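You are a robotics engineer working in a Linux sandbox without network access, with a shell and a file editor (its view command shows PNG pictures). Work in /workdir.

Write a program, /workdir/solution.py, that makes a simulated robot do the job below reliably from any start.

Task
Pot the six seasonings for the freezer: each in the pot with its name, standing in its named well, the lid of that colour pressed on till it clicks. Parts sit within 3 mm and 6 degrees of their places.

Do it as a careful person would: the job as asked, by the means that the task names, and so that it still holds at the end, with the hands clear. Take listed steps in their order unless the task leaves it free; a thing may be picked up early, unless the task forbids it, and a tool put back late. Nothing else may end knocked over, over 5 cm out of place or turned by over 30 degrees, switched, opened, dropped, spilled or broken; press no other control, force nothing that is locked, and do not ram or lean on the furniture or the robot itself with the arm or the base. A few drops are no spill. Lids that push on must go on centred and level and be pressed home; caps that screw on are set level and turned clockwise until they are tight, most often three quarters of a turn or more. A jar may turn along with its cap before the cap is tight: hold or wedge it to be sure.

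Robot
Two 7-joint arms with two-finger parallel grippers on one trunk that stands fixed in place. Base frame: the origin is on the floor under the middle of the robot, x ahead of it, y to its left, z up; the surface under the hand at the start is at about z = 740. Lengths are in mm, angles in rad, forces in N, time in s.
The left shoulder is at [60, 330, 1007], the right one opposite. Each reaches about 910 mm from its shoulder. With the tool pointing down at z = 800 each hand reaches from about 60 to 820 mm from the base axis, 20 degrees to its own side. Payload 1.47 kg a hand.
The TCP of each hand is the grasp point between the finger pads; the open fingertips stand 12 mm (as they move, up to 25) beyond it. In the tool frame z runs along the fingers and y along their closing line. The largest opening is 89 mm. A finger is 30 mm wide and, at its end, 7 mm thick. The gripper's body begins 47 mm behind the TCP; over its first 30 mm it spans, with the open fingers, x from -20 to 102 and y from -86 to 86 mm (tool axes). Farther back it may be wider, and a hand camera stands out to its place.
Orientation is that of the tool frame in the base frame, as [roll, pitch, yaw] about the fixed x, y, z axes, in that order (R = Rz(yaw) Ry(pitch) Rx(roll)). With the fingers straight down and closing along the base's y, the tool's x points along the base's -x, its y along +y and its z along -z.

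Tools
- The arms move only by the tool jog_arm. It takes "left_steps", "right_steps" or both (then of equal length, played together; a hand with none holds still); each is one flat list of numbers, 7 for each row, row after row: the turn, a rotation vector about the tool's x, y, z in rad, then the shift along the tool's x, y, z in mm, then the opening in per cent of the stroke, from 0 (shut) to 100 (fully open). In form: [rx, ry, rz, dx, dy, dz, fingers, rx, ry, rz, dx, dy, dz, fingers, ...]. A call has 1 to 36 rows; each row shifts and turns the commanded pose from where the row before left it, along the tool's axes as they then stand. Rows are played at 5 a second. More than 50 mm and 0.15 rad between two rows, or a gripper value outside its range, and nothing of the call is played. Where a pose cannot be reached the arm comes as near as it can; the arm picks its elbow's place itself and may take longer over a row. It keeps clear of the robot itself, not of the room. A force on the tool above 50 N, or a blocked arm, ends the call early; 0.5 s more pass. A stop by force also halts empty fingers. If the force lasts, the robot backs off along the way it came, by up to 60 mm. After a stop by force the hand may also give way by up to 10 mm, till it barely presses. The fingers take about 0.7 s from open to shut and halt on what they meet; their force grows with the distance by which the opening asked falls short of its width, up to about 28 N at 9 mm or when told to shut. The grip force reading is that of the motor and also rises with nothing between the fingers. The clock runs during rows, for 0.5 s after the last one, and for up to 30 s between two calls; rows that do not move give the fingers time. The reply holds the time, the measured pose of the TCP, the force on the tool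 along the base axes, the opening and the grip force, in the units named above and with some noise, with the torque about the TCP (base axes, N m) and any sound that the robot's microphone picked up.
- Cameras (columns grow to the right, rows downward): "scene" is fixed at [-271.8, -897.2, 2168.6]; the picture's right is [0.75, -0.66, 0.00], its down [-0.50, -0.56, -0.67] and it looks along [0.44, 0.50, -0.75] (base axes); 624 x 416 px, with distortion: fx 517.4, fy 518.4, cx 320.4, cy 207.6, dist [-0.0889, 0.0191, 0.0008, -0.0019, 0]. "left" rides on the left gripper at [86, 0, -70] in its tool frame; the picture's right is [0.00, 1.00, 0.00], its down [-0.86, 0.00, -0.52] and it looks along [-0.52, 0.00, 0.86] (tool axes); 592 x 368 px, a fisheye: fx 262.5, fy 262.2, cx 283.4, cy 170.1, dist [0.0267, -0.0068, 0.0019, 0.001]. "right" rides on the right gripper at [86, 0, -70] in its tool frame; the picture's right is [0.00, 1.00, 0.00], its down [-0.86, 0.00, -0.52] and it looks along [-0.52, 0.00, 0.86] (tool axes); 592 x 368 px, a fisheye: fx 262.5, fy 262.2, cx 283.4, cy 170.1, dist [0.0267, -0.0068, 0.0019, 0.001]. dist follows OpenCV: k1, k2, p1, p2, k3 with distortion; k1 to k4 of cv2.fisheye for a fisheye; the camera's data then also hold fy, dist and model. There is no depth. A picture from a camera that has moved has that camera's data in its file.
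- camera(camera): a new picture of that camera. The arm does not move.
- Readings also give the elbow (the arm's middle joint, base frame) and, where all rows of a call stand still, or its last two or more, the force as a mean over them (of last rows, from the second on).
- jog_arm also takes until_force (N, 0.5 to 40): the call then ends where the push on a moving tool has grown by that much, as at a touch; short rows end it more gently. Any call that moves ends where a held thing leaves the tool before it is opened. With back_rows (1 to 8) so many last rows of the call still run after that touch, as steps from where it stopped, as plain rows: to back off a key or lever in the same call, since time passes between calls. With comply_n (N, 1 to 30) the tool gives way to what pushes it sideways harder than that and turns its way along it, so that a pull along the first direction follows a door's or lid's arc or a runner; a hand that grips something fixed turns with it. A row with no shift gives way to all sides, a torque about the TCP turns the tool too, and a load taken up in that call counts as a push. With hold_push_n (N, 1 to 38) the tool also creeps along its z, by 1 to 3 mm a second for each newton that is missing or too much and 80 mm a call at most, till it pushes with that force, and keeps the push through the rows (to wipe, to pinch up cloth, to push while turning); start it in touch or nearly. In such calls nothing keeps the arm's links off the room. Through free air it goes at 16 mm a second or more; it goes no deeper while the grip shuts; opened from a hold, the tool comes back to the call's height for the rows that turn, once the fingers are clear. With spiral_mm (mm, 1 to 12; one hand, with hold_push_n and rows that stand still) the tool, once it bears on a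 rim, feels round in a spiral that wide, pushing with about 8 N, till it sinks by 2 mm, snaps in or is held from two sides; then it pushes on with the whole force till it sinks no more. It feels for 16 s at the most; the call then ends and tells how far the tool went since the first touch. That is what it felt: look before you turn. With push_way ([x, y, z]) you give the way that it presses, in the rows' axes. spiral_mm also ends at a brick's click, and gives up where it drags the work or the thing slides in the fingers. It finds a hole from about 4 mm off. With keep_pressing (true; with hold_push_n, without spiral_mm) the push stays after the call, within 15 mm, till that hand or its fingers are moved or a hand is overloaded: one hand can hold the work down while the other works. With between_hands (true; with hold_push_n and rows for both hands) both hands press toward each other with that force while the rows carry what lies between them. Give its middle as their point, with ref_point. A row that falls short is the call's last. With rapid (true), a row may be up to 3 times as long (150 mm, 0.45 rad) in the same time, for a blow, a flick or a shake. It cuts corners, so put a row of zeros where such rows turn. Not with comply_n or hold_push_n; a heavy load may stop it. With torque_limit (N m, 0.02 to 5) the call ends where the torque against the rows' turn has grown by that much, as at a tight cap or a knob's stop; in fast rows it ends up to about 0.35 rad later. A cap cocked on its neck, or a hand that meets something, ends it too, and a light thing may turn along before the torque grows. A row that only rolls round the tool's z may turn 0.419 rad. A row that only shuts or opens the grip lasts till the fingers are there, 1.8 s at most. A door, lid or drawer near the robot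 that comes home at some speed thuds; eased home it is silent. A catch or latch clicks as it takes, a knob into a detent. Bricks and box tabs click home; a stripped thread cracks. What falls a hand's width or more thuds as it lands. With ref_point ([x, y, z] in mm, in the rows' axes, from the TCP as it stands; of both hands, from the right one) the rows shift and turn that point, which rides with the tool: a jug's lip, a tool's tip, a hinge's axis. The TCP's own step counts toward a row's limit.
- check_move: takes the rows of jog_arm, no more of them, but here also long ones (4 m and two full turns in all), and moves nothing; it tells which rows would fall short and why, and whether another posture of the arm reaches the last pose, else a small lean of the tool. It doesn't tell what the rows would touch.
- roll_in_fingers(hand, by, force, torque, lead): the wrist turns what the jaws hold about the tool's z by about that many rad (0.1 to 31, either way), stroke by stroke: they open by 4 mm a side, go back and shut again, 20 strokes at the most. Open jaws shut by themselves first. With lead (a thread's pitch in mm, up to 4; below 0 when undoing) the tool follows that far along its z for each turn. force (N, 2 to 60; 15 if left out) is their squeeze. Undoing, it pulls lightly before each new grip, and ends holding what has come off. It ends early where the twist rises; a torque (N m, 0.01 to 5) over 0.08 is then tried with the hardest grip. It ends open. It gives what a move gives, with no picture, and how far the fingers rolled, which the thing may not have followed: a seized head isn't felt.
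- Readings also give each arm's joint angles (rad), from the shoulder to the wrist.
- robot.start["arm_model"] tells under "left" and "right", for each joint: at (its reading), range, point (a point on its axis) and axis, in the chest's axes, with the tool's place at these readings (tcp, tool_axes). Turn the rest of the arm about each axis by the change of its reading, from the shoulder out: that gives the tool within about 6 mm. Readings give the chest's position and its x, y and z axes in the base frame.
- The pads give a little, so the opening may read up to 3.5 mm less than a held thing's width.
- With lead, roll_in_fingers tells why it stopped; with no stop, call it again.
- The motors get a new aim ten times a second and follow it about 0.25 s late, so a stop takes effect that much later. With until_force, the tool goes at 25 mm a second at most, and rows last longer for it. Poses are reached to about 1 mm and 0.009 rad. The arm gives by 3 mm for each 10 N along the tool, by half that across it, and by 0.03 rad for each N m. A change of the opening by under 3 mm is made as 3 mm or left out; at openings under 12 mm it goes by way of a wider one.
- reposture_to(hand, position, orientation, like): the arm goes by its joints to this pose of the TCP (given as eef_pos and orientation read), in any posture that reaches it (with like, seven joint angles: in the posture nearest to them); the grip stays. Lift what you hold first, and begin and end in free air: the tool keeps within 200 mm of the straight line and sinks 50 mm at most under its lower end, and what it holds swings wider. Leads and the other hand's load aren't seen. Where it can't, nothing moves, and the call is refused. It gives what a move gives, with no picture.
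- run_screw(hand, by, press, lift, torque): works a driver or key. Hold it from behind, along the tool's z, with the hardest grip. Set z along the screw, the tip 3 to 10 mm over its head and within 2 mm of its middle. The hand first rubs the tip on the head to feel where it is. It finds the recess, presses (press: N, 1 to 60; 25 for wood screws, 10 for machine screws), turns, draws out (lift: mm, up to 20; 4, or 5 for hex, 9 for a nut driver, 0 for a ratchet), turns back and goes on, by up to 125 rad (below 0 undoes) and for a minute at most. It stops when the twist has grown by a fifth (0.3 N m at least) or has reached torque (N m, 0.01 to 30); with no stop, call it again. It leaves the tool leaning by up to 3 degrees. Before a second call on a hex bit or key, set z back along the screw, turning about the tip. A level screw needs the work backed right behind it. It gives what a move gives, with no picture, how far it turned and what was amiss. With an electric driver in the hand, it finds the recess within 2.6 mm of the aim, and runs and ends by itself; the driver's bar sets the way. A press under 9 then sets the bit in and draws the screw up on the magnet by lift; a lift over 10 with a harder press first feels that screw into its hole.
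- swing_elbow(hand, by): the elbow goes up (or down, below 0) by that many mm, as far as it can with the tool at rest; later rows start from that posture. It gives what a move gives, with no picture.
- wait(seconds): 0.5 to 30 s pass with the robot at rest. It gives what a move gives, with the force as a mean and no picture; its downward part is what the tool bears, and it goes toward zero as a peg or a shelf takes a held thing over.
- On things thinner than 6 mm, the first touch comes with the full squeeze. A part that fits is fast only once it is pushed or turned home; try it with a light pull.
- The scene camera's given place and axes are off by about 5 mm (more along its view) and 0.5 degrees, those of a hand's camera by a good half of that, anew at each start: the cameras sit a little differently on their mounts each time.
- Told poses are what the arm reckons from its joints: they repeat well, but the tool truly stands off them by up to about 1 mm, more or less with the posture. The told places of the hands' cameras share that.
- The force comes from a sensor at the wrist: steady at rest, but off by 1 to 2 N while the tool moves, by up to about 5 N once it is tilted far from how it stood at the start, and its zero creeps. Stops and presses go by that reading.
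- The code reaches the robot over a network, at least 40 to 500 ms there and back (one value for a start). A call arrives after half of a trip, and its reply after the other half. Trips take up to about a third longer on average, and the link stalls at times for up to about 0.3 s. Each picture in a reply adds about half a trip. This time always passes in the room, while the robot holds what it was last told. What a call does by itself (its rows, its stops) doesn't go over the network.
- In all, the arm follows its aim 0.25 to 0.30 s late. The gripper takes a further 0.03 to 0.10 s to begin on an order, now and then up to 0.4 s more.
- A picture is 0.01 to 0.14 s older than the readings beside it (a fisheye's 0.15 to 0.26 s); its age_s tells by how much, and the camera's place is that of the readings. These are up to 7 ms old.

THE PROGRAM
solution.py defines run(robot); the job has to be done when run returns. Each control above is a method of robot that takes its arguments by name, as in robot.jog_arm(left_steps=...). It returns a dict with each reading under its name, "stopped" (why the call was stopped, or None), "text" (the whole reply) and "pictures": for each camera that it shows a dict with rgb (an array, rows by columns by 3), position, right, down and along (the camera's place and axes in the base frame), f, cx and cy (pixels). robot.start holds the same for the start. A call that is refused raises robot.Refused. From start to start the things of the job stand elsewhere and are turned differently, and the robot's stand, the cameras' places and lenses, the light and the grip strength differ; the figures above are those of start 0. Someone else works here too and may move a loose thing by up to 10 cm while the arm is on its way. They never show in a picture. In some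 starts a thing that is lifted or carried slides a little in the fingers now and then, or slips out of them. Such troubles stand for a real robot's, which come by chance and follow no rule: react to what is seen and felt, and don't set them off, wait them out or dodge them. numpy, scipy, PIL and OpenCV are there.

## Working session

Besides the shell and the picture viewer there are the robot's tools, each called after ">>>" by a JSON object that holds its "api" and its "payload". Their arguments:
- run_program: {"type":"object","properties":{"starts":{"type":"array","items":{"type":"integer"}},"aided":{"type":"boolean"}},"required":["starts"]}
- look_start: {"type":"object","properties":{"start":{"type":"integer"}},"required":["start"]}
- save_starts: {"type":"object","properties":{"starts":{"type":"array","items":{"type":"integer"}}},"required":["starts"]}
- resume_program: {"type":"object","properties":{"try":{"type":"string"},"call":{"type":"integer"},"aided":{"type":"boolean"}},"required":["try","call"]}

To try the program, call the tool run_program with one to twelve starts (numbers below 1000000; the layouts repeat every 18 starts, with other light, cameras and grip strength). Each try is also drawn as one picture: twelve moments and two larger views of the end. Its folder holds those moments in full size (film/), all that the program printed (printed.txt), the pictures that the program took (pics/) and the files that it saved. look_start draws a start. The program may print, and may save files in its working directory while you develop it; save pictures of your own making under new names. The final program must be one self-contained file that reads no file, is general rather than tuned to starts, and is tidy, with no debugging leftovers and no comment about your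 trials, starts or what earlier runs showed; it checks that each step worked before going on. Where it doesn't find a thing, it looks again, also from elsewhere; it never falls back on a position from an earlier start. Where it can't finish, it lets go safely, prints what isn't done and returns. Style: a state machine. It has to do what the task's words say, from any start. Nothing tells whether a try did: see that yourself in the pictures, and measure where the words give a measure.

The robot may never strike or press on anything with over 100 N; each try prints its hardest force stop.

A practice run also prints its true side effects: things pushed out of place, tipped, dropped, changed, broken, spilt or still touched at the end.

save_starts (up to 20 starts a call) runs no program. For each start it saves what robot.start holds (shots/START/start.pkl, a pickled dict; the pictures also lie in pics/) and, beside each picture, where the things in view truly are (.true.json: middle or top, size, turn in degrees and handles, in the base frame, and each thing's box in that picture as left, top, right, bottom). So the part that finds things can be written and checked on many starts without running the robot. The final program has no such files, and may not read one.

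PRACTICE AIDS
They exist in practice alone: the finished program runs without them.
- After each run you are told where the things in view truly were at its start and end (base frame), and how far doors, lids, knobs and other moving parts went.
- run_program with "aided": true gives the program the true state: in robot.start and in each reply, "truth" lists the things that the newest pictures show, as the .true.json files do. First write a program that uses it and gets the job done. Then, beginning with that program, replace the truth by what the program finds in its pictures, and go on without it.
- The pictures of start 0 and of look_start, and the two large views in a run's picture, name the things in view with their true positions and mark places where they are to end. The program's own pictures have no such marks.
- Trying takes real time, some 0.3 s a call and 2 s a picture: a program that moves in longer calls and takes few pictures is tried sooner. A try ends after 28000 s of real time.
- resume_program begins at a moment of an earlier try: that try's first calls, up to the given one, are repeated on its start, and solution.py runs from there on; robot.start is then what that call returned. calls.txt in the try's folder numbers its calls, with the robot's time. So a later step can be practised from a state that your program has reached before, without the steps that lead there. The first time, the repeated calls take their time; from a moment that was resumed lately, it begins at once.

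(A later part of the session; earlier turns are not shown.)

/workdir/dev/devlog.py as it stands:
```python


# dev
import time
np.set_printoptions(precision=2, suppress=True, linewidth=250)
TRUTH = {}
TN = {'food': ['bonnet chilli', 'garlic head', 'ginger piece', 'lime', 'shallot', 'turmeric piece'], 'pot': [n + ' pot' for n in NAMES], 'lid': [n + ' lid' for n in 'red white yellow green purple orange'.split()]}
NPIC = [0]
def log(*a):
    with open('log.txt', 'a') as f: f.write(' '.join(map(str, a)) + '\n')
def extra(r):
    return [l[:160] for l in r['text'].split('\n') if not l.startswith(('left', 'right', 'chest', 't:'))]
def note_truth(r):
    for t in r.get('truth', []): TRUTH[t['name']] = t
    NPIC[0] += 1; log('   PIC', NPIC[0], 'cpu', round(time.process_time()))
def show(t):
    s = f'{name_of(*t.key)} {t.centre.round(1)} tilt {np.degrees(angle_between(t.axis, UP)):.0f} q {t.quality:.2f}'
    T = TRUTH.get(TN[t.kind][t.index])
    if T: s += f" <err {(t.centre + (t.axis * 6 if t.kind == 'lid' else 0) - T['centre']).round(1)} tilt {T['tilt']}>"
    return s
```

>>> {"api": "run_program", "payload": {"starts": [9,11,12,13,14,15,16,17], "aided": true}}

```text
start 9: the program ran to its end; ended at 550 s after 374 calls; force stops 0; side effects: none; picture: runs/016_start9/film.png
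truly, at the start (base frame, mm): cold rack middle [399.0, 91.0, 768.0], turned -92.0 degrees; chilli pot middle [303.0, 286.0, 777.0], turned -14.0 degrees; garlic head middle [499.0, -111.0, 769.0], turned 107.0 degrees; ginger pot middle [434.0, 517.0, 777.0], turned 174.0 degrees; garlic pot middle [349.0, 535.0, 773.0], turned -24.0 degrees; ginger piece middle [566.0, 155.0, 761.0], turned -42.0 degrees; lime pot middle [422.0, 391.0, 777.0], turned -39.0 degrees; shallot pot middle [609.0, 391.0, 777.0], turned 95.0 degrees; bonnet chilli middle [513.0, 457.0, 766.0], turned -53.0 degrees; shallot middle [573.0, 234.0, 768.0], turned 7.0 degrees; turmeric pot middle [310.0, 398.0, 777.0], turned 117.0 degrees; turmeric piece middle [508.0, 319.0, 760.0], turned -44.0 degrees; lime middle [559.0, -147.0, 769.0], turned -16.0 degrees; red lid middle [331.0, -205.0, 766.0], turned -92.0 degrees; yellow lid middle [333.0, -118.0, 766.0], turned -92.0 degrees; green lid middle [586.0, -49.0, 768.0], turned -75.0 degrees
truly, at the end (base frame, mm): cold rack middle [399.0, 91.0, 768.0], turned -92.0 degrees; chilli pot middle [454.0, 177.0, 793.0], turned -29.0 degrees; garlic head middle [450.0, 88.0, 789.0], turned 125.0 degrees; ginger pot middle [449.0, 1.0, 793.0], turned 114.0 degrees; garlic pot middle [452.0, 90.0, 793.0], turned -86.0 degrees; lime pot middle [360.0, 181.0, 793.0], turned -70.0 degrees; shallot pot middle [358.0, 92.0, 793.0], turned 65.0 degrees; bonnet chilli middle [454.0, 179.0, 786.0], turned -74.0 degrees; shallot middle [358.0, 88.0, 788.0], turned -19.0 degrees; turmeric pot middle [355.0, 3.0, 793.0], turned 87.0 degrees; turmeric piece middle [360.0, -4.0, 780.0], turned -100.0 degrees; lime middle [356.0, 177.0, 788.0], turned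 22.0 degrees; red lid middle [454.0, 177.0, 826.0], turned -46.0 degrees; yellow lid middle [449.0, 1.0, 826.0], turned -77.0 degrees; green lid middle [360.0, 181.0, 826.0], turned -45.0 degrees; white lid middle [452.0, 90.0, 826.0], turned 110.0 degrees
All six seasonings are potted, in their wells, with their lids on.

start 11: the program ran to its end; ended at 624 s after 394 calls; force stops 0; side effects: none; picture: runs/016_start11/film.png
truly, at the start (base frame, mm): cold rack middle [486.0, 78.0, 768.0], turned -88.0 degrees; chilli pot middle [394.0, 476.0, 777.0], turned -102.0 degrees; garlic head middle [518.0, -91.0, 769.0], turned 172.0 degrees; ginger pot middle [491.0, 406.0, 777.0], turned 78.0 degrees; garlic pot middle [495.0, 536.0, 770.0], turned 101.0 degrees; ginger piece middle [649.0, 152.0, 761.0], turned -39.0 degrees; lime pot middle [391.0, 292.0, 777.0], turned -27.0 degrees; shallot pot middle [646.0, 427.0, 777.0], turned 109.0 degrees; bonnet chilli middle [634.0, 37.0, 766.0], turned 137.0 degrees; shallot middle [652.0, 231.0, 768.0], turned 11.0 degrees; turmeric pot middle [402.0, 387.0, 777.0], turned 105.0 degrees; turmeric piece middle [687.0, 27.0, 760.0], turned -86.0 degrees; lime middle [659.0, -150.0, 769.0], turned -12.0 degrees; red lid middle [434.0, -221.0, 766.0], turned -88.0 degrees; yellow lid middle [431.0, -133.0, 766.0], turned -88.0 degrees; green lid middle [519.0, -334.0, 766.0], turned 110.0 degrees
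truly, at the end (base frame, mm): cold rack middle [486.0, 78.0, 768.0], turned -88.0 degrees; chilli pot middle [536.0, 167.0, 793.0], turned -148.0 degrees; ginger pot middle [541.0, -8.0, 793.0], turned 36.0 degrees; garlic pot middle [539.0, 80.0, 793.0], turned 41.0 degrees; ginger piece middle [541.0, -1.0, 781.0], turned -54.0 degrees; lime pot middle [442.0, 166.0, 793.0], turned -26.0 degrees; shallot pot middle [444.0, 78.0, 793.0], turned 64.0 degrees; turmeric pot middle [447.0, -11.0, 793.0], turned 79.0 degrees; turmeric piece middle [450.0, -8.0, 780.0], turned -71.0 degrees; red lid middle [536.0, 167.0, 826.0], turned -58.0 degrees; yellow lid middle [541.0, -8.0, 826.0], turned -80.0 degrees; green lid middle [442.0, 166.0, 826.0], turned 171.0 degrees; white lid middle [539.0, 80.0, 826.0], turned 109.0 degrees; purple lid middle [444.0, 78.0, 826.0], turned 82.0 degrees; orange lid middle [447.0, -11.0, 826.0], turned 105.0 degrees; kitchen cloth middle [588.0, -611.0, 763.0], its own corners [[556.0, -707.0, 746.0], [629.0, -679.0, 741.0], [599.0, -530.0, 741.0], [480.0, -582.0, 741.0]], 24% lying open
ginger lid: the fingers met something
All six seasonings are potted, in their wells, with their lids on.

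start 12: the program ran to its end; ended at 845 s after 539 calls; force stops 0; side effects: none; picture: runs/016_start12/film.png
truly, at the start (base frame, mm): cold rack middle [526.0, 45.0, 768.0], turned -93.0 degrees; chilli pot middle [565.0, 254.0, 777.0], turned -93.0 degrees; garlic head middle [636.0, -303.0, 769.0], turned -22.0 degrees; ginger pot middle [697.0, 437.0, 777.0], turned 46.0 degrees; garlic pot middle [526.0, 503.0, 765.0], turned 94.0 degrees; ginger piece middle [694.0, 107.0, 761.0], turned -43.0 degrees; lime pot middle [405.0, 234.0, 772.0], turned 177.0 degrees; shallot pot middle [654.0, 351.0, 777.0], turned -5.0 degrees; bonnet chilli middle [621.0, 446.0, 766.0], turned -11.0 degrees; shallot middle [702.0, 186.0, 768.0], turned 7.0 degrees; turmeric pot middle [441.0, 357.0, 777.0], turned -120.0 degrees; turmeric piece middle [696.0, 37.0, 760.0], turned -71.0 degrees; lime middle [682.0, -195.0, 769.0], turned -16.0 degrees; red lid middle [406.0, -272.0, 766.0], turned 26.0 degrees; yellow lid middle [433.0, -152.0, 766.0], turned -63.0 degrees; green lid middle [567.0, -247.0, 766.0], turned -97.0 degrees
truly, at the end (base frame, mm): cold rack middle [526.0, 45.0, 768.0], turned -93.0 degrees; chilli pot middle [583.0, 131.0, 793.0], turned -102.0 degrees; ginger pot middle [575.0, -45.0, 793.0], turned 1.0 degrees; garlic pot middle [579.0, 44.0, 793.0], turned 49.0 degrees; ginger piece middle [577.0, -38.0, 781.0], turned -70.0 degrees; lime pot middle [489.0, 136.0, 793.0], turned 134.0 degrees; shallot pot middle [484.0, 48.0, 793.0], turned -36.0 degrees; shallot middle [488.0, 52.0, 788.0], turned -7.0 degrees; turmeric pot middle [481.0, -40.0, 793.0], turned -165.0 degrees; turmeric piece middle [512.0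, 2.0, 776.0], turned -144.0 degrees; lime middle [492.0, 138.0, 789.0], turned 5.0 degrees; red lid middle [583.0, 131.0, 826.0], turned 71.0 degrees; yellow lid middle [575.0, -45.0, 826.0], turned -56.0 degrees; green lid middle [489.0, 136.0, 826.0], turned -66.0 degrees; white lid middle [579.0, 44.0, 826.0], turned 159.0 degrees; purple lid middle [484.0, 48.0, 826.0], turned -13.0 degrees
turmeric: stopped in row 10 (left hand): the held thing left the tool
turmeric: not found
turmeric: not found
turmeric: not found
chilli lid: the lid did not click
Not in place: turmeric, turmeric lid

start 13: the program ran to its end; ended at 568 s after 372 calls; force stops 0; side effects: none; picture: runs/016_start13/film.png
truly, at the start (base frame, mm): cold rack middle [479.0, 21.0, 768.0], turned -90.0 degrees; chilli pot middle [399.0, 310.0, 777.0], turned -115.0 degrees; garlic head middle [718.0, -125.0, 758.0], turned -154.0 degrees; ginger pot middle [509.0, 331.0, 777.0], turned 78.0 degrees; garlic pot middle [661.0, 379.0, 777.0], turned -173.0 degrees; ginger piece middle [644.0, 91.0, 761.0], turned -40.0 degrees; lime pot middle [418.0, 231.0, 777.0], turned -90.0 degrees; shallot pot middle [525.0, 475.0, 771.0], turned -35.0 degrees; bonnet chilli middle [673.0, 230.0, 766.0], turned 104.0 degrees; shallot middle [648.0, 171.0, 768.0], turned 9.0 degrees; turmeric pot middle [372.0, 478.0, 770.0], turned 25.0 degrees; turmeric piece middle [744.0, -3.0, 748.0], turned 176.0 degrees; lime middle [648.0, -211.0, 769.0], turned -13.0 degrees; red lid middle [422.0, -277.0, 766.0], turned -90.0 degrees; yellow lid middle [407.0, -185.0, 766.0], turned -30.0 degrees; green lid middle [571.0, -280.0, 766.0], turned 78.0 degrees
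truly, at the end (base frame, mm): cold rack middle [479.0, 21.0, 768.0], turned -90.0 degrees; chilli pot middle [531.0, 110.0, 793.0], turned -130.0 degrees; garlic head middle [529.0, 26.0, 790.0], turned -156.0 degrees; ginger pot middle [532.0, -67.0, 793.0], turned 31.0 degrees; garlic pot middle [532.0, 21.0, 793.0], turned 145.0 degrees; lime pot middle [437.0, 109.0, 793.0], turned -104.0 degrees; shallot pot middle [438.0, 21.0, 793.0], turned -81.0 degrees; bonnet chilli middle [531.0, 106.0, 787.0], turned 86.0 degrees; shallot middle [439.0, 25.0, 788.0], turned -25.0 degrees; turmeric pot middle [439.0, -67.0, 793.0], turned -53.0 degrees; lime middle [437.0, 112.0, 789.0], turned 22.0 degrees; red lid middle [531.0, 110.0, 826.0], turned -60.0 degrees; yellow lid middle [532.0, -67.0, 826.0], turned -16.0 degrees; green lid middle [437.0, 109.0, 826.0], turned 124.0 degrees; white lid middle [532.0, 21.0, 826.0], turned -63.0 degrees; purple lid middle [438.0, 21.0, 826.0], turned -14.0 degrees
All six seasonings are potted, in their wells, with their lids on.

start 14: the program ran to its end; ended at 643 s after 388 calls; force stops 0; side effects: none; picture: runs/016_start14/film.png
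truly, at the start (base frame, mm): cold rack middle [482.0, 33.0, 768.0], turned -89.0 degrees; chilli pot middle [523.0, 424.0, 777.0], turned 16.0 degrees; garlic head middle [722.0, -153.0, 758.0], turned 168.0 degrees; ginger pot middle [638.0, 391.0, 777.0], turned -57.0 degrees; garlic pot middle [354.0, 399.0, 773.0], turned 172.0 degrees; ginger piece middle [646.0, 105.0, 761.0], turned -40.0 degrees; lime pot middle [389.0, 231.0, 777.0], turned -30.0 degrees; shallot pot middle [538.0, 337.0, 777.0], turned -71.0 degrees; bonnet chilli middle [684.0, 254.0, 766.0], turned 140.0 degrees; shallot middle [650.0, 184.0, 768.0], turned 10.0 degrees; turmeric pot middle [418.0, 330.0, 777.0], turned -89.0 degrees; turmeric piece middle [698.0, -54.0, 760.0], turned 4.0 degrees; lime middle [652.0, -197.0, 769.0], turned -13.0 degrees; red lid middle [426.0, -305.0, 766.0], turned -179.0 degrees; yellow lid middle [396.0, -196.0, 766.0], turned 141.0 degrees; green lid middle [383.0, -424.0, 757.0], turned 43.0 degrees
truly, at the end (base frame, mm): cold rack middle [482.0, 33.0, 768.0], turned -89.0 degrees; chilli pot middle [533.0, 123.0, 793.0], turned -15.0 degrees; garlic head middle [530.0, 36.0, 791.0], turned -135.0 degrees; ginger pot middle [536.0, -53.0, 793.0], turned -103.0 degrees; garlic pot middle [535.0, 34.0, 793.0], turned -174.0 degrees; ginger piece middle [538.0, -46.0, 783.0], turned -69.0 degrees; lime pot middle [439.0, 121.0, 793.0], turned -31.0 degrees; shallot pot middle [440.0, 33.0, 793.0], turned -89.0 degrees; bonnet chilli middle [526.0, 120.0, 786.0], turned 129.0 degrees; shallot middle [438.0, 33.0, 788.0], turned -24.0 degrees; turmeric pot middle [442.0, -55.0, 793.0], turned -135.0 degrees; lime middle [444.0, 121.0, 789.0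], turned 21.0 degrees; red lid middle [533.0, 123.0, 826.0], turned -134.0 degrees; yellow lid middle [536.0, -53.0, 826.0], turned 157.0 degrees; green lid middle [439.0, 121.0, 826.0], turned 103.0 degrees; orange lid middle [442.0, -55.0, 826.0], turned 25.0 degrees
garlic: the fingers met something
All six seasonings are potted, in their wells, with their lids on.

start 15: the program ran to its end; ended at 707 s after 389 calls; force stops 0; side effects: none; picture: runs/016_start15/film.png
truly, at the start (base frame, mm): cold rack middle [432.0, 80.0, 768.0], turned -90.0 degrees; chilli pot middle [523.0, 275.0, 777.0], turned 164.0 degrees; garlic head middle [487.0, -279.0, 769.0], turned 178.0 degrees; ginger pot middle [426.0, 500.0, 777.0], turned -51.0 degrees; garlic pot middle [628.0, 377.0, 777.0], turned 13.0 degrees; ginger piece middle [598.0, 152.0, 761.0], turned -38.0 degrees; lime pot middle [306.0, 283.0, 773.0], turned -110.0 degrees; shallot pot middle [305.0, 523.0, 772.0], turned 87.0 degrees; bonnet chilli middle [323.0, 391.0, 766.0], turned 167.0 degrees; shallot middle [601.0, 229.0, 768.0], turned 9.0 degrees; turmeric pot middle [432.0, 283.0, 777.0], turned 83.0 degrees; turmeric piece middle [599.0, 34.0, 760.0], turned 35.0 degrees; lime middle [600.0, -152.0, 769.0], turned -14.0 degrees; red lid middle [494.0, -382.0, 754.0], turned 88.0 degrees; yellow lid middle [392.0, -359.0, 763.0], turned 69.0 degrees; green lid middle [463.0, -218.0, 766.0], turned -90.0 degrees
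truly, at the end (base frame, mm): cold rack middle [432.0, 80.0, 768.0], turned -90.0 degrees; chilli pot middle [484.0, 168.0, 793.0], turned 145.0 degrees; ginger pot middle [484.0, -8.0, 793.0], turned -109.0 degrees; garlic pot middle [485.0, 80.0, 793.0], turned -16.0 degrees; ginger piece middle [477.0, -7.0, 781.0], turned -52.0 degrees; lime pot middle [390.0, 168.0, 793.0], turned 174.0 degrees; shallot pot middle [389.0, 79.0, 793.0], turned 14.0 degrees; bonnet chilli middle [486.0, 167.0, 786.0], turned 134.0 degrees; shallot middle [383.0, 77.0, 788.0], turned -15.0 degrees; turmeric pot middle [391.0, -8.0, 793.0], turned 38.0 degrees; turmeric piece middle [397.0, -3.0, 780.0], turned 15.0 degrees; lime middle [390.0, 164.0, 788.0], turned 31.0 degrees; red lid middle [484.0, 168.0, 826.0], turned 147.0 degrees; green lid middle [390.0, 168.0, 826.0], turned -59.0 degrees; white lid middle [485.0, 80.0, 826.0], turned 29.0 degrees; orange lid middle [391.0, -8.0, 826.0], turned -103.0 degrees
chilli pot: the fingers met something
All six seasonings are potted, in their wells, with their lids on.

start 16: the program ran to its end; ended at 709 s after 390 calls; force stops 0; side effects: none; picture: runs/016_start16/film.png
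truly, at the start (base frame, mm): cold rack middle [431.0, -93.0, 768.0], turned -90.0 degrees; chilli pot middle [469.0, 333.0, 777.0], turned -117.0 degrees; garlic head middle [645.0, -176.0, 769.0], turned -147.0 degrees; ginger pot middle [481.0, 216.0, 777.0], turned -156.0 degrees; garlic pot middle [302.0, 312.0, 772.0], turned 11.0 degrees; ginger piece middle [596.0, -23.0, 761.0], turned -40.0 degrees; lime pot middle [364.0, 92.0, 777.0], turned 177.0 degrees; shallot pot middle [573.0, 310.0, 777.0], turned -163.0 degrees; bonnet chilli middle [580.0, 183.0, 766.0], turned -35.0 degrees; shallot middle [600.0, 57.0, 768.0], turned 9.0 degrees; turmeric pot middle [333.0, 204.0, 777.0], turned -3.0 degrees; turmeric piece middle [581.0, -118.0, 760.0], turned -132.0 degrees; lime middle [599.0, -325.0, 769.0], turned -14.0 degrees; red lid middle [330.0, -391.0, 766.0], turned 112.0 degrees; yellow lid middle [562.0, -419.0, 766.0], turned -21.0 degrees; green lid middle [470.0, -405.0, 766.0], turned 127.0 degrees
truly, at the end (base frame, mm): cold rack middle [431.0, -93.0, 768.0], turned -90.0 degrees; chilli pot middle [483.0, -4.0, 793.0], turned -164.0 degrees; garlic head middle [489.0, -94.0, 790.0], turned -122.0 degrees; ginger pot middle [484.0, -180.0, 793.0], turned 174.0 degrees; garlic pot middle [484.0, -92.0, 793.0], turned -66.0 degrees; ginger piece middle [480.0, -175.0, 783.0], turned -44.0 degrees; lime pot middle [389.0, -4.0, 793.0], turned 148.0 degrees; shallot pot middle [390.0, -93.0, 793.0], turned 152.0 degrees; bonnet chilli middle [482.0, -3.0, 786.0], turned -49.0 degrees; shallot middle [394.0, -88.0, 788.0], turned -30.0 degrees; turmeric pot middle [390.0, -181.0, 793.0], turned -51.0 degrees; turmeric piece middle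 [396.0, -176.0, 780.0], turned -133.0 degrees; lime middle [387.0, -1.0, 789.0], turned 31.0 degrees; red lid middle [483.0, -4.0, 826.0], turned 155.0 degrees; yellow lid middle [484.0, -180.0, 826.0], turned 10.0 degrees; green lid middle [389.0, -4.0, 826.0], turned -172.0 degrees
All six seasonings are potted, in their wells, with their lids on.

start 17: the program ran to its end; ended at 596 s after 369 calls; force stops 0; side effects: none; picture: runs/016_start17/film.png
truly, at the start (base frame, mm): cold rack middle [474.0, 87.0, 768.0], turned -91.0 degrees; chilli pot middle [507.0, 296.0, 777.0], turned -91.0 degrees; garlic head middle [635.0, 84.0, 769.0], turned -109.0 degrees; ginger pot middle [719.0, 281.0, 771.0], turned -97.0 degrees; garlic pot middle [353.0, 498.0, 772.0], turned 53.0 degrees; ginger piece middle [642.0, 156.0, 761.0], turned -39.0 degrees; lime pot middle [392.0, 374.0, 777.0], turned 91.0 degrees; shallot pot middle [665.0, 450.0, 777.0], turned -66.0 degrees; bonnet chilli middle [660.0, 375.0, 766.0], turned -155.0 degrees; shallot middle [646.0, 233.0, 768.0], turned 8.0 degrees; turmeric pot middle [518.0, 378.0, 777.0], turned 87.0 degrees; turmeric piece middle [571.0, 284.0, 760.0], turned -121.0 degrees; lime middle [638.0, -148.0, 769.0], turned -15.0 degrees; red lid middle [497.0, -224.0, 766.0], turned -80.0 degrees; yellow lid middle [371.0, -168.0, 766.0], turned -172.0 degrees; green lid middle [664.0, -240.0, 766.0], turned -82.0 degrees
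truly, at the end (base frame, mm): cold rack middle [474.0, 87.0, 768.0], turned -91.0 degrees; chilli pot middle [528.0, 175.0, 793.0], turned -108.0 degrees; garlic head middle [526.0, 81.0, 789.0], turned -113.0 degrees; ginger pot middle [526.0, -2.0, 793.0], turned -127.0 degrees; garlic pot middle [527.0, 86.0, 793.0], turned -10.0 degrees; lime pot middle [434.0, 176.0, 793.0], turned 60.0 degrees; shallot pot middle [433.0, 88.0, 793.0], turned -111.0 degrees; bonnet chilli middle [530.0, 176.0, 786.0], turned 175.0 degrees; shallot middle [428.0, 89.0, 788.0], turned -21.0 degrees; turmeric pot middle [432.0, 0.0, 793.0], turned 58.0 degrees; turmeric piece middle [439.0, -6.0, 780.0], turned 176.0 degrees; lime middle [431.0, 171.0, 788.0], turned 20.0 degrees; red lid middle [528.0, 175.0, 826.0], turned -126.0 degrees; yellow lid middle [526.0, -2.0, 826.0], turned -142.0 degrees; green lid middle [434.0, 176.0, 826.0], turned -38.0 degrees; white lid middle [527.0, 86.0, 826.0], turned 169.0 degrees
All six seasonings are potted, in their wells, with their lids on.
```

```bash
cd /workdir && ls && ls dev tmp runs | head -150 && wc -l dev/*.py && cat build.sh
```

```text
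build.sh
dev
pics
runs
shots
solution.py
start0
tmp
dev:
collect.py
devlog.py
v1.py
v2.py
v3.py
v4.py
v5.py

runs:
002_start0
003_start0
004_start0
005_start0
006_start0
007_start0
007_start1
007_start2
008_start10
008_start3
008_start4
008_start5
008_start6
008_start7
008_start8
008_start9
009_start11
009_start12
009_start13
009_start14
009_start15
009_start16
009_start17
010_start0
011_start0
011_start10
011_start4
011_start7
012_start7
013_start7
014_start7
015_start0
015_start1
015_start2
015_start3
015_start5
015_start6
015_start7
015_start8
016_start11
016_start12
016_start13
016_start14
016_start15
016_start16
016_start17
016_start9

tmp:
a.png
b.png
band.pkl
both.sh
c.png
cal.pkl
cal0.npy
cam.py
cols.pkl
crop.py
data.py
ed.py
exp_base.py
fit0.py
found0.pkl
found1.pkl
geo.py
geo2.py
lg.sh
lib.py
m0.png
m1.png
m2.png
mo.py
mont.py
o0.txt
o1.txt
poses0.pkl
poses1.pkl
pots0.pkl
rl.py
sum.py
t_all.py
t_band.py
t_busy.py
t_card.py
t_col.py
t_col2.py
t_dbg.py
t_edge.py
t_gin.py
t_hold.py
t_hold2.py
t_ortho.py
t_pal.py
t_plan.py
t_pot.py
t_rack.py
t_ring.py
t_ring2.py
t_ver.py
t_ver2.py
t_ver3.py
t_x.py
truth.py
up.py
v1_old.py
v2_old.py
v_left.png
v_right.png
v_scene.png
   86 dev/collect.py
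   20 dev/devlog.py
  380 dev/v1.py
  229 dev/v2.py
  201 dev/v3.py
  161 dev/v4.py
  370 dev/v5.py
 1447 total
#!/bin/bash
# build.sh dev|final
cd /workdir
if [ "$1" = final ]; then cat dev/v[0-9].py | grep -v '#DEV' > solution.py; else cat dev/v[0-9].py dev/devlog.py > solution.py; fi
python -c "import ast;ast.parse(open('solution.py').read())" && wc -l solution.py
```

```bash
cd /workdir && cat dev/v1.py
```

```text
"""Pot six seasonings: pots into their wells, seasonings into the pots, lids pressed on.

Everything is found in the hand cameras' pictures, by fitting the parts' round outlines to
edges and naming them by colour. Lengths are in mm, angles in rad, in the base frame.
"""
import copy
import itertools
from collections import Counter
from dataclasses import dataclass, replace

import cv2
import numpy as np
from scipy.spatial.transform import Rotation

UP = np.array([0.0, 0.0, 1.0])
NAMES = ('chilli', 'garlic', 'ginger', 'lime', 'shallot', 'turmeric')
KINDS = ('pot', 'food', 'lid')
PARTS = list(itertools.product(KINDS, range(len(NAMES))))

# The work place. Wells are listed in the order of NAMES, in the rack's own axes.
TABLE, BOARD, PLATE, RIM = 740.0, 752.0, 768.0, 818.0
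SEATS = {'pot': 793.0, 'food': 786.0, 'lid': 820.0}
BOARD_HALF = np.array([165.0, 430.0])
RACK_MIDDLE, RACK_HALF = np.array([-4.6, 0.0]), np.array([98.0, 135.0])
WELL_GRID = np.array([(x, y, 0.0) for x in (47, -47) for y in (88, 0, -88)])
WELL_RINGS = [(30.0, 16.0), (30.0, 0.0), (27.0, 0.0)]
POTTED_RINGS = [(30.0, 16.0), (30.0, 0.0), (27.25, 44.5), (26.75, 31.5)]
LIDDED_RINGS = [(30.0, 16.0), (30.0, 0.0), (29.0, 52.0)]
CARD_HALF, CARD_HEIGHT, CARD_LEAN = 212.0, 300.0, 0.49

# Colours in the order of NAMES, as CIE lightness, chroma and hue in degrees.
WELL_COLOURS = [(36, 46, 34), (55, 6, 90), (58, 52, 85), (38, 34, 136), (31, 29, -46), (47, 51, 52)]
LABEL_COLOURS = [(41, 53, 40), (63, 9, 85), (58, 55, 84), (48, 44, 128), (35, 25, -22), (56, 57, 58)]
LID_COLOURS = [(48, 67, 34), (92, 3, 90), (83, 70, 95), (59, 54, 138), (45, 54, -47), (65, 64, 60)]
FOOD_COLOURS = [(40, 63, 36), (76, 12, 80), (48, 36, 66), (49, 52, 123), (27, 25, 24), (49, 62, 54)]
FOOD_RADII = [(17, 14), (17, 15), (15, 11), (17.5, 17), (16.5, 16.5), (14, 9.5)]

# A hand camera's place and axes in the tool frame, and how far it may sit off them.
CAMERA_PLACE = np.array([86.0, 0.0, -70.0])
CAMERA_AXES = np.array([[0, -0.8559, -0.5171], [1, 0, 0], [0, -0.5171, 0.8559]])
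MOUNT_SPREAD = np.array([2.5, 2.5, 5.0, 0.004, 0.004, 0.004])
CONTRASTS = np.array([[0.35, 0.35, 0.35], [1.4, 0, -1.4], [0.8, -1.6, 0.8]], np.float32)
SPOT_STEP = 6

# The gripper: its axes when it points down, its stroke, and its body and wrist as boxes.
DOWNWARD = np.diag([-1.0, 1.0, -1.0])
STROKE = 88.7
BODY_BOXES = np.array([((-20, -86, -77), (102, 86, -47)), ((-50, -65, -280), (125, 65, -77))], float)

# Handling: heights of the TCP, the gap for a close look, and the tool's pitch against a held thing.
CARRY, HIGH, STAND_OFF = 890.0, 930.0, 75.0
PITCHES = {'pot': (0, 12, 25, 38, 50, 62, 75, 87), 'food': (0, 12, 24, 36), 'lid': (0, 8, 16, 24, 33)}
DIRECT_PITCH = {'pot': np.radians(42), 'food': np.pi, 'lid': np.radians(11)}
MOST_LEAN = np.radians(55)
MOST_SETBACKS = 7


# ---------------------------------------------------------------- geometry

def turn(vector):
    return Rotation.from_rotvec(vector).as_matrix()


def unit(vector):
    return vector / np.linalg.norm(vector, axis=-1, keepdims=True)


def length(vector):
    return np.linalg.norm(vector, axis=-1)


def angle_between(first, second):
    return np.arctan2(length(np.cross(first, second)), (first * second).sum(axis=-1))


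def swing(first, second):
    """The shortest turn that takes one unit vector onto another."""
    return turn(unit(np.cross(first, second) + 1e-12) * angle_between(first, second)[..., None])


def circle(count):
    angles = np.arange(count) * 2 * np.pi / count
    return np.stack([np.cos(angles), np.sin(angles), 0 * angles], axis=1)


def tilted(degrees, count):
    """Axes that lean from upright by an angle, all round."""
    return circle(count) * np.sin(np.radians(degrees)) + UP * np.cos(np.radians(degrees))


def across(axes):
    """Two unit vectors square to each axis."""
    first = unit(np.cross(axes, [0.6, 0.48, 0.64]) + 1e-9)
    return first, np.cross(axes, first)


def grid(centre, half_x, half_y, step):
    xs, ys = np.arange(-half_x, half_x + 1, step), np.arange(-half_y, half_y + 1, step)
    return centre + np.stack([*np.meshgrid(xs, ys, indexing='ij'), np.zeros((len(xs), len(ys)))], axis=-1)


def ring_points(rings, centres, axes, count):
    """Points of rings (radius, height) round poses: poses x rings x count x 3."""
    frames = np.stack([*across(axes), axes], axis=1).astype(np.float32)
    local = np.concatenate([circle(count) * radius + UP * height for radius, height in rings]).astype(np.float32)
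    return (local @ frames + centres[:, None].astype(np.float32)).reshape(len(centres), len(rings), count, 3)


@dataclass
class Flat:
    """The place and turn of something that stands level."""
    x: float
    y: float
    yaw: float

    def to_base(self, points):
        return points @ turn(UP * self.yaw).T + [self.x, self.y, 0]

    def to_own(self, points):
        return (points - [self.x, self.y, 0]) @ turn(UP * self.yaw)


@dataclass
class Pose:
    """The tool's place and axes, or arrays of them."""
    pos: np.ndarray
    rot: np.ndarray

    @property
    def way(self):
        return self.rot[..., 2]

    def shifted(self, by):
        return Pose(self.pos + by, self.rot)

    def backed(self, by):
        return self.shifted(-self.way * np.asarray(by)[..., None])

    def at_least(self, height):
        return self.shifted(UP * np.maximum(height - self.pos[..., 2:], 0))

    def to_base(self, points):
        return points @ np.swapaxes(self.rot, -1, -2) + self.pos[..., None, :]

    def one(self, number):
        return Pose(self.pos[number], self.rot[number])


def stacked(poses):
    return Pose(np.array([pose.pos for pose in poses]), np.array([pose.rot for pose in poses]))


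def finger_reach(width):
    """How far the fingertips stand beyond the TCP at an opening."""
    return float(np.interp(width, [18, 35, 56, 72, 89], [25, 24.3, 21.6, 17.8, 12]))


def finger_boxes(width):
    """The fingers and their links as boxes (low corner, high corner) in the tool frame."""
    tip, half = finger_reach(width), width / 2
    boxes = []
    for thick, back, front in ((7, 18, 0), (15, 50, 18), (42, 80, 46)):
        boxes.append(((-15, half, tip - back), (15, half + thick, tip - front)))
        boxes.append(((-15, -half - thick, tip - back), (15, -half, tip - front)))
    return np.array(boxes, float)


def corners(boxes):
    return np.array([list(itertools.product(*box.T)) for box in boxes])


def climb(score, start, spread, blurs, crowd=64):
    """Maximise score(trials, blur) by an evolution strategy, from blurred to sharp pictures."""
    random = np.random.default_rng(0)
    mean, shape = np.array(start, float), np.diag(np.square(spread))
    weights = np.log(crowd // 5 + 0.5) - np.log(np.arange(1, crowd // 5 + 1))
    weights /= weights.sum()
    for blur in blurs:
        steps = random.standard_normal((crowd // 2, len(mean))) @ np.linalg.cholesky(shape).T
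        steps = np.concatenate([steps, -steps])
        best = steps[np.argsort(-score(mean + steps, blur))[:len(weights)]]
        mean = mean + weights @ best
        shape = 0.5 * shape + 0.5 * (best.T * weights) @ best
    return mean, float(score(mean[None], blurs[-1])[0])


# ---------------------------------------------------------------- pictures

def sample(image, spots):
    """The image's values at pixels given as column + 1j * row."""
    flat = np.zeros(-(-(spots.size + 1) // 512) * 512, np.complex64)
    flat[:spots.size] = spots.ravel()
    values = cv2.remap(image, flat.view(np.float32).reshape(-1, 512, 2), None, cv2.INTER_LINEAR)
    return values.reshape(-1, *image.shape[2:])[:spots.size].reshape(spots.shape + image.shape[2:])


class View:
    """A hand camera's picture with its pose, its lens, its colours and its oriented edges."""

    def __init__(self, picture, mount, width):
        self.lens = picture
        told = Rotation.from_matrix(np.array([picture[key] for key in ('right', 'down', 'along')]).T).as_matrix()
        self.tool = Pose(picture['position'] - told @ CAMERA_AXES.T @ CAMERA_PLACE, told @ CAMERA_AXES.T)
        self.pos, self.rot = picture['position'] + told @ mount[:3], told @ turn(mount[3:])
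        rgb = picture['rgb'].astype(np.float32)
        self.lab = cv2.cvtColor(rgb / 255, cv2.COLOR_RGB2Lab)
        self.free = self.unhidden(width)
        smooth = cv2.GaussianBlur(rgb @ CONTRASTS.T, (0, 0), 0.6)
        slope = (cv2.Scharr(smooth, cv2.CV_32F, 1, 0) + 1j * cv2.Scharr(smooth, cv2.CV_32F, 0, 1)) / 32
        doubled = (slope ** 2).sum(axis=2)
        power = np.abs(doubled) + 1e-6
        strength = power ** 1.5 / (power + 25)
        doubled *= self.free * strength / power / (cv2.GaussianBlur(strength, (0, 0), 2.0) + 5)
        self.edge_maps = {0: np.dstack([doubled.real, doubled.imag, self.free]).astype(np.float32)}
        self.busy = cv2.GaussianBlur(np.dstack([np.abs(doubled), self.free]).astype(np.float32), (0, 0), 14)

    def unhidden(self, width):
        """1 where the picture shows the room, 0 on the gripper and outside the lens."""
        rows, cols = np.indices(self.lab.shape[:2])
        down, right = (rows - self.lens['cy']) / self.lens['fy'], (cols - self.lens['cx']) / self.lens['f']
        free = ((down < 0.56) & (np.hypot(down, right) < 1.08)).astype(np.uint8)
        for box in corners(finger_boxes(width) + [[-1], [1]]):
            self.blank(free, self.tool.to_base(box))
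        return cv2.erode(free, np.ones((3, 3), np.uint8), borderValue=0).astype(np.float32)

    def blank(self, image, points):
        spots = self.project(points.reshape(-1, 3))
        cv2.fillConvexPoly(image, cv2.convexHull(np.stack([spots.real, spots.imag], 1).round().astype(np.int32)), (0, 0, 0))

    def without(self, bodies):
        """This view with the parts left out that some bodies (clouds of points) cover."""
        view, free = copy.copy(self), self.free.copy()
        for body in bodies:
            if (unit(body.reshape(-1, 3) - self.pos) @ self.rot[:, 2]).min() > 0.1:
                self.blank(free, body)
        view.free, view.edge_maps = free, {0: self.edge_maps[0] * free[..., None]}
        return view

    def project(self, points):
        """Pixels, as column + 1j * row, of points in the base frame."""
        x, y, z = self.rot.T.astype(np.float32) @ (points.reshape(-1, 3) - self.pos.astype(np.float32)).astype(np.float32).T
        radius = np.sqrt(x * x + y * y) + 1e-6
        angle = np.arctan2(radius, z)
        square = angle * angle
        k1, k2, k3, k4 = (float(k) for k in self.lens['dist'][:4])
        scale = angle * (1 + square * (k1 + square * (k2 + square * (k3 + square * k4)))) / radius
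        spots = np.empty(len(x), np.complex64)
        spots.real = self.lens['f'] * scale * x + (self.lens['cx'] - 0.5)
        spots.imag = self.lens['fy'] * scale * y + (self.lens['cy'] - 0.5)
        return spots.reshape(points.shape[:-1])

    def shows(self, points, within=430):
        """Which points are in the picture, near enough and not behind the gripper."""
        return (sample(self.free, self.project(points)) > 0.5) & (length(points - self.pos) < within)

    def colours(self, points):
        return sample(self.lab, self.project(points))[self.shows(points)]

    def support(self, curves, blur):
        """Mean edge strength along closed curves, and the share of them that is in sight."""
        if blur not in self.edge_maps:
            self.edge_maps[blur] = cv2.GaussianBlur(self.edge_maps[0], (0, 0), blur)
        spots = self.project(curves)
        way = np.square(np.roll(spots, 1, axis=-1) - np.roll(spots, -1, axis=-1))
        found = sample(self.edge_maps[blur], spots)
        along = -(found[..., 0] * way.real + found[..., 1] * way.imag) / (np.abs(way) + 1e-9)
        return along.mean(axis=(-1, -2)), found[..., 2].mean(axis=(-1, -2))


def purest(pixels):
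    """The middle colour of the third of the pixels that haze, glare and print have paled least."""
    away = np.hypot(pixels[:, 1] - 5, pixels[:, 2] - 18)
    return np.median(pixels[away >= np.percentile(away, 65)], axis=0)


def colour_misfit(colour, palette):
    """Squared distance, in usual deviations, of a colour from each of a palette."""
    light, a, b = colour
    lights, chromas, hues = np.array(palette, float).T
    turned = (a + 1j * b) * np.exp(-1j * np.radians(hues))
    lit = chromas * (light + 16) / (lights + 16)
    paler = turned.real - np.clip(turned.real, np.minimum(chromas, lit), np.maximum(chromas, lit))
    return ((light - lights) / 15) ** 2 + (paler / (5 + 0.06 * chromas)) ** 2 + (turned.imag / (3.5 + 0.03 * chromas)) ** 2


def top_view(views, spots):
    """The mean colour that the pictures show at level spots, and where any of them does."""
    total = seen = 0
    for view in views:
        weight = view.shows(spots, 480)[..., None]
        total, seen = total + sample(view.lab, view.project(spots)) * weight, seen + weight
    return (total / np.maximum(seen, 1)).astype(np.float32), seen[..., 0] > 0


def turned_image(image, yaw):
    middle = (np.array(image.shape[1::-1]) - 1) / 2
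    return cv2.warpAffine(image, cv2.getRotationMatrix2D(tuple(middle), -np.degrees(yaw), 1), image.shape[1::-1])


# ---------------------------------------------------------------- rack, board and card

def well_places(rack):
    return rack.to_base(WELL_GRID + UP * PLATE)


def search_rack(views, centre, half_x, half_y):
    """The rack's pose that shows six rings of the right colours best, or None."""
    step = 3
    spots = grid(np.array([*centre, PLATE]), half_x, half_y, step)
    rings = WELL.score(spots.reshape(-1, 3), UP, views, 1.5, 16, 600).reshape(spots.shape[:2])
    rings = np.sqrt(np.maximum(rings, 0)).astype(np.float32)
    best, rack = 0.5, None
    for yaw in np.radians(np.arange(-90, 90, 1.5)):
        total = sum(cv2.warpAffine(rings, np.array([[1, 0, -y / step], [0, 1, -x / step]]), rings.shape[::-1])
                    for x, y, _ in WELL_GRID @ turn(UP * yaw).T) / len(WELL_GRID)
        peak = np.unravel_index(total.argmax(), total.shape)
        if total[peak] > best:
            best, rack = total[peak], Flat(*spots[peak][:2], yaw)
    return rack


def right_way_round(rack, views):
    """The rack as found or turned by half a turn, whichever has each well's colour in its place."""
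    misfits = np.array([WELL.misfit(views, place, UP) for place in well_places(rack)]).clip(max=25)
    if np.trace(misfits) <= np.trace(misfits[::-1]):
        return rack
    return Flat(rack.x, rack.y, rack.yaw + np.pi)


def fit_rack(rack, views, placed, mount_spread):
    """Fit the rack's pose, and the camera's error of place and turn, to the wells and what is in them."""
    stages = [LIDDED_RINGS if ('lid', index) in placed else POTTED_RINGS if ('pot', index) in placed else WELL_RINGS
              for index in range(len(NAMES))]
    rings = np.concatenate([ring_points(stage, (well + UP * PLATE)[None], UP[None], 20).reshape(-1, 3)
                            for stage, well in zip(stages, WELL_GRID)])

    def score(trials, blur):
        points = rings @ turn(trials[:, 2:3] * UP).transpose(0, 2, 1) + np.insert(trials[:, :2], 2, 0, axis=1)[:, None]
        total = seen = 0
        for view in views:
            local = ((points - view.pos) @ view.rot - trials[:, None, 3:6]) @ turn(trials[:, 6:])
            strength, sight = view.support((local @ view.rot.T + view.pos).reshape(len(trials), -1, 20, 3), blur)
            total, seen = total + strength, seen + sight
        return total / (seen + 0.1) - 0.001 * np.square(trials[:, 3:] / mount_spread).sum(axis=1)

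    start = [rack.x, rack.y, rack.yaw, *np.zeros(6)]
    best, fit = climb(score, start, [5, 5, 0.02, *mount_spread], [3] * 8 + [1.5] * 8 + [0] * 24, 100)
    return Flat(*best[:3]), best[3:], fit


def find_board(views, rack):
    """The board's pose, from the steps in lightness at its four edges."""
    centre, step = np.array([rack.x + 30, rack.y, BOARD]), 2
    colours, seen = top_view(views, grid(centre, 320, 600, step))
    sure = cv2.erode(seen.astype(np.uint8), np.ones((5, 5), np.uint8))
    slopes = [np.tanh(slope / 2) * sure for slope in np.gradient(colours[..., 0])]
    best = (-np.inf, None)
    for yaw in np.radians(np.arange(-15, 15.1, 0.25)):
        profiles = turned_image(slopes[0], yaw)[:, 110:-110].mean(axis=1), turned_image(slopes[1], yaw)[95:-95].mean(axis=0)
        pairs = [profile[:-int(half)] - profile[int(half):] for profile, half in zip(profiles, 2 * BOARD_HALF / step)]
        offset = [(pair.argmax() - (len(pair) - 1) / 2) * step for pair in pairs]
        if sum(pair.max() for pair in pairs) > best[0]:
            best = sum(pair.max() for pair in pairs), Flat(*Flat(*centre[:2], yaw).to_base(np.array([*offset, 0]))[:2], yaw)
    return best[1]


def find_card(views, board):
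    """The middle and turn of the lower edge of the pale card behind the board, or None."""
    step, best = 3, (0.12, None)
    for yaw in board.yaw + np.radians(np.arange(-14, 14.1, 2)):
        frame = Flat(*board.to_base(np.array([BOARD_HALF[0] + 90, 0, 0]))[:2], yaw)
        spots = frame.to_base(grid(UP * TABLE, 150, 720, step))
        colours, seen = top_view(views, spots)
        paleness = np.tanh((1.5 + 0.27 * colours[..., 0] - np.hypot(colours[..., 1], colours[..., 2])) / 3) * seen
        strips = cv2.blur(paleness.astype(np.float32), (int(2 * CARD_HALF / step), 5))
        edge = (strips[6:] - np.maximum(strips[:-6], -0.5) - 0.5) * (board.to_own(spots[3:-3])[..., 0] > BOARD_HALF[0])
        peak = np.unravel_index(edge.argmax(), edge.shape)
        if edge[peak] > best[0]:
            best = edge[peak], Flat(*spots[3:-3][peak][:2], yaw)
    return best[1]
```

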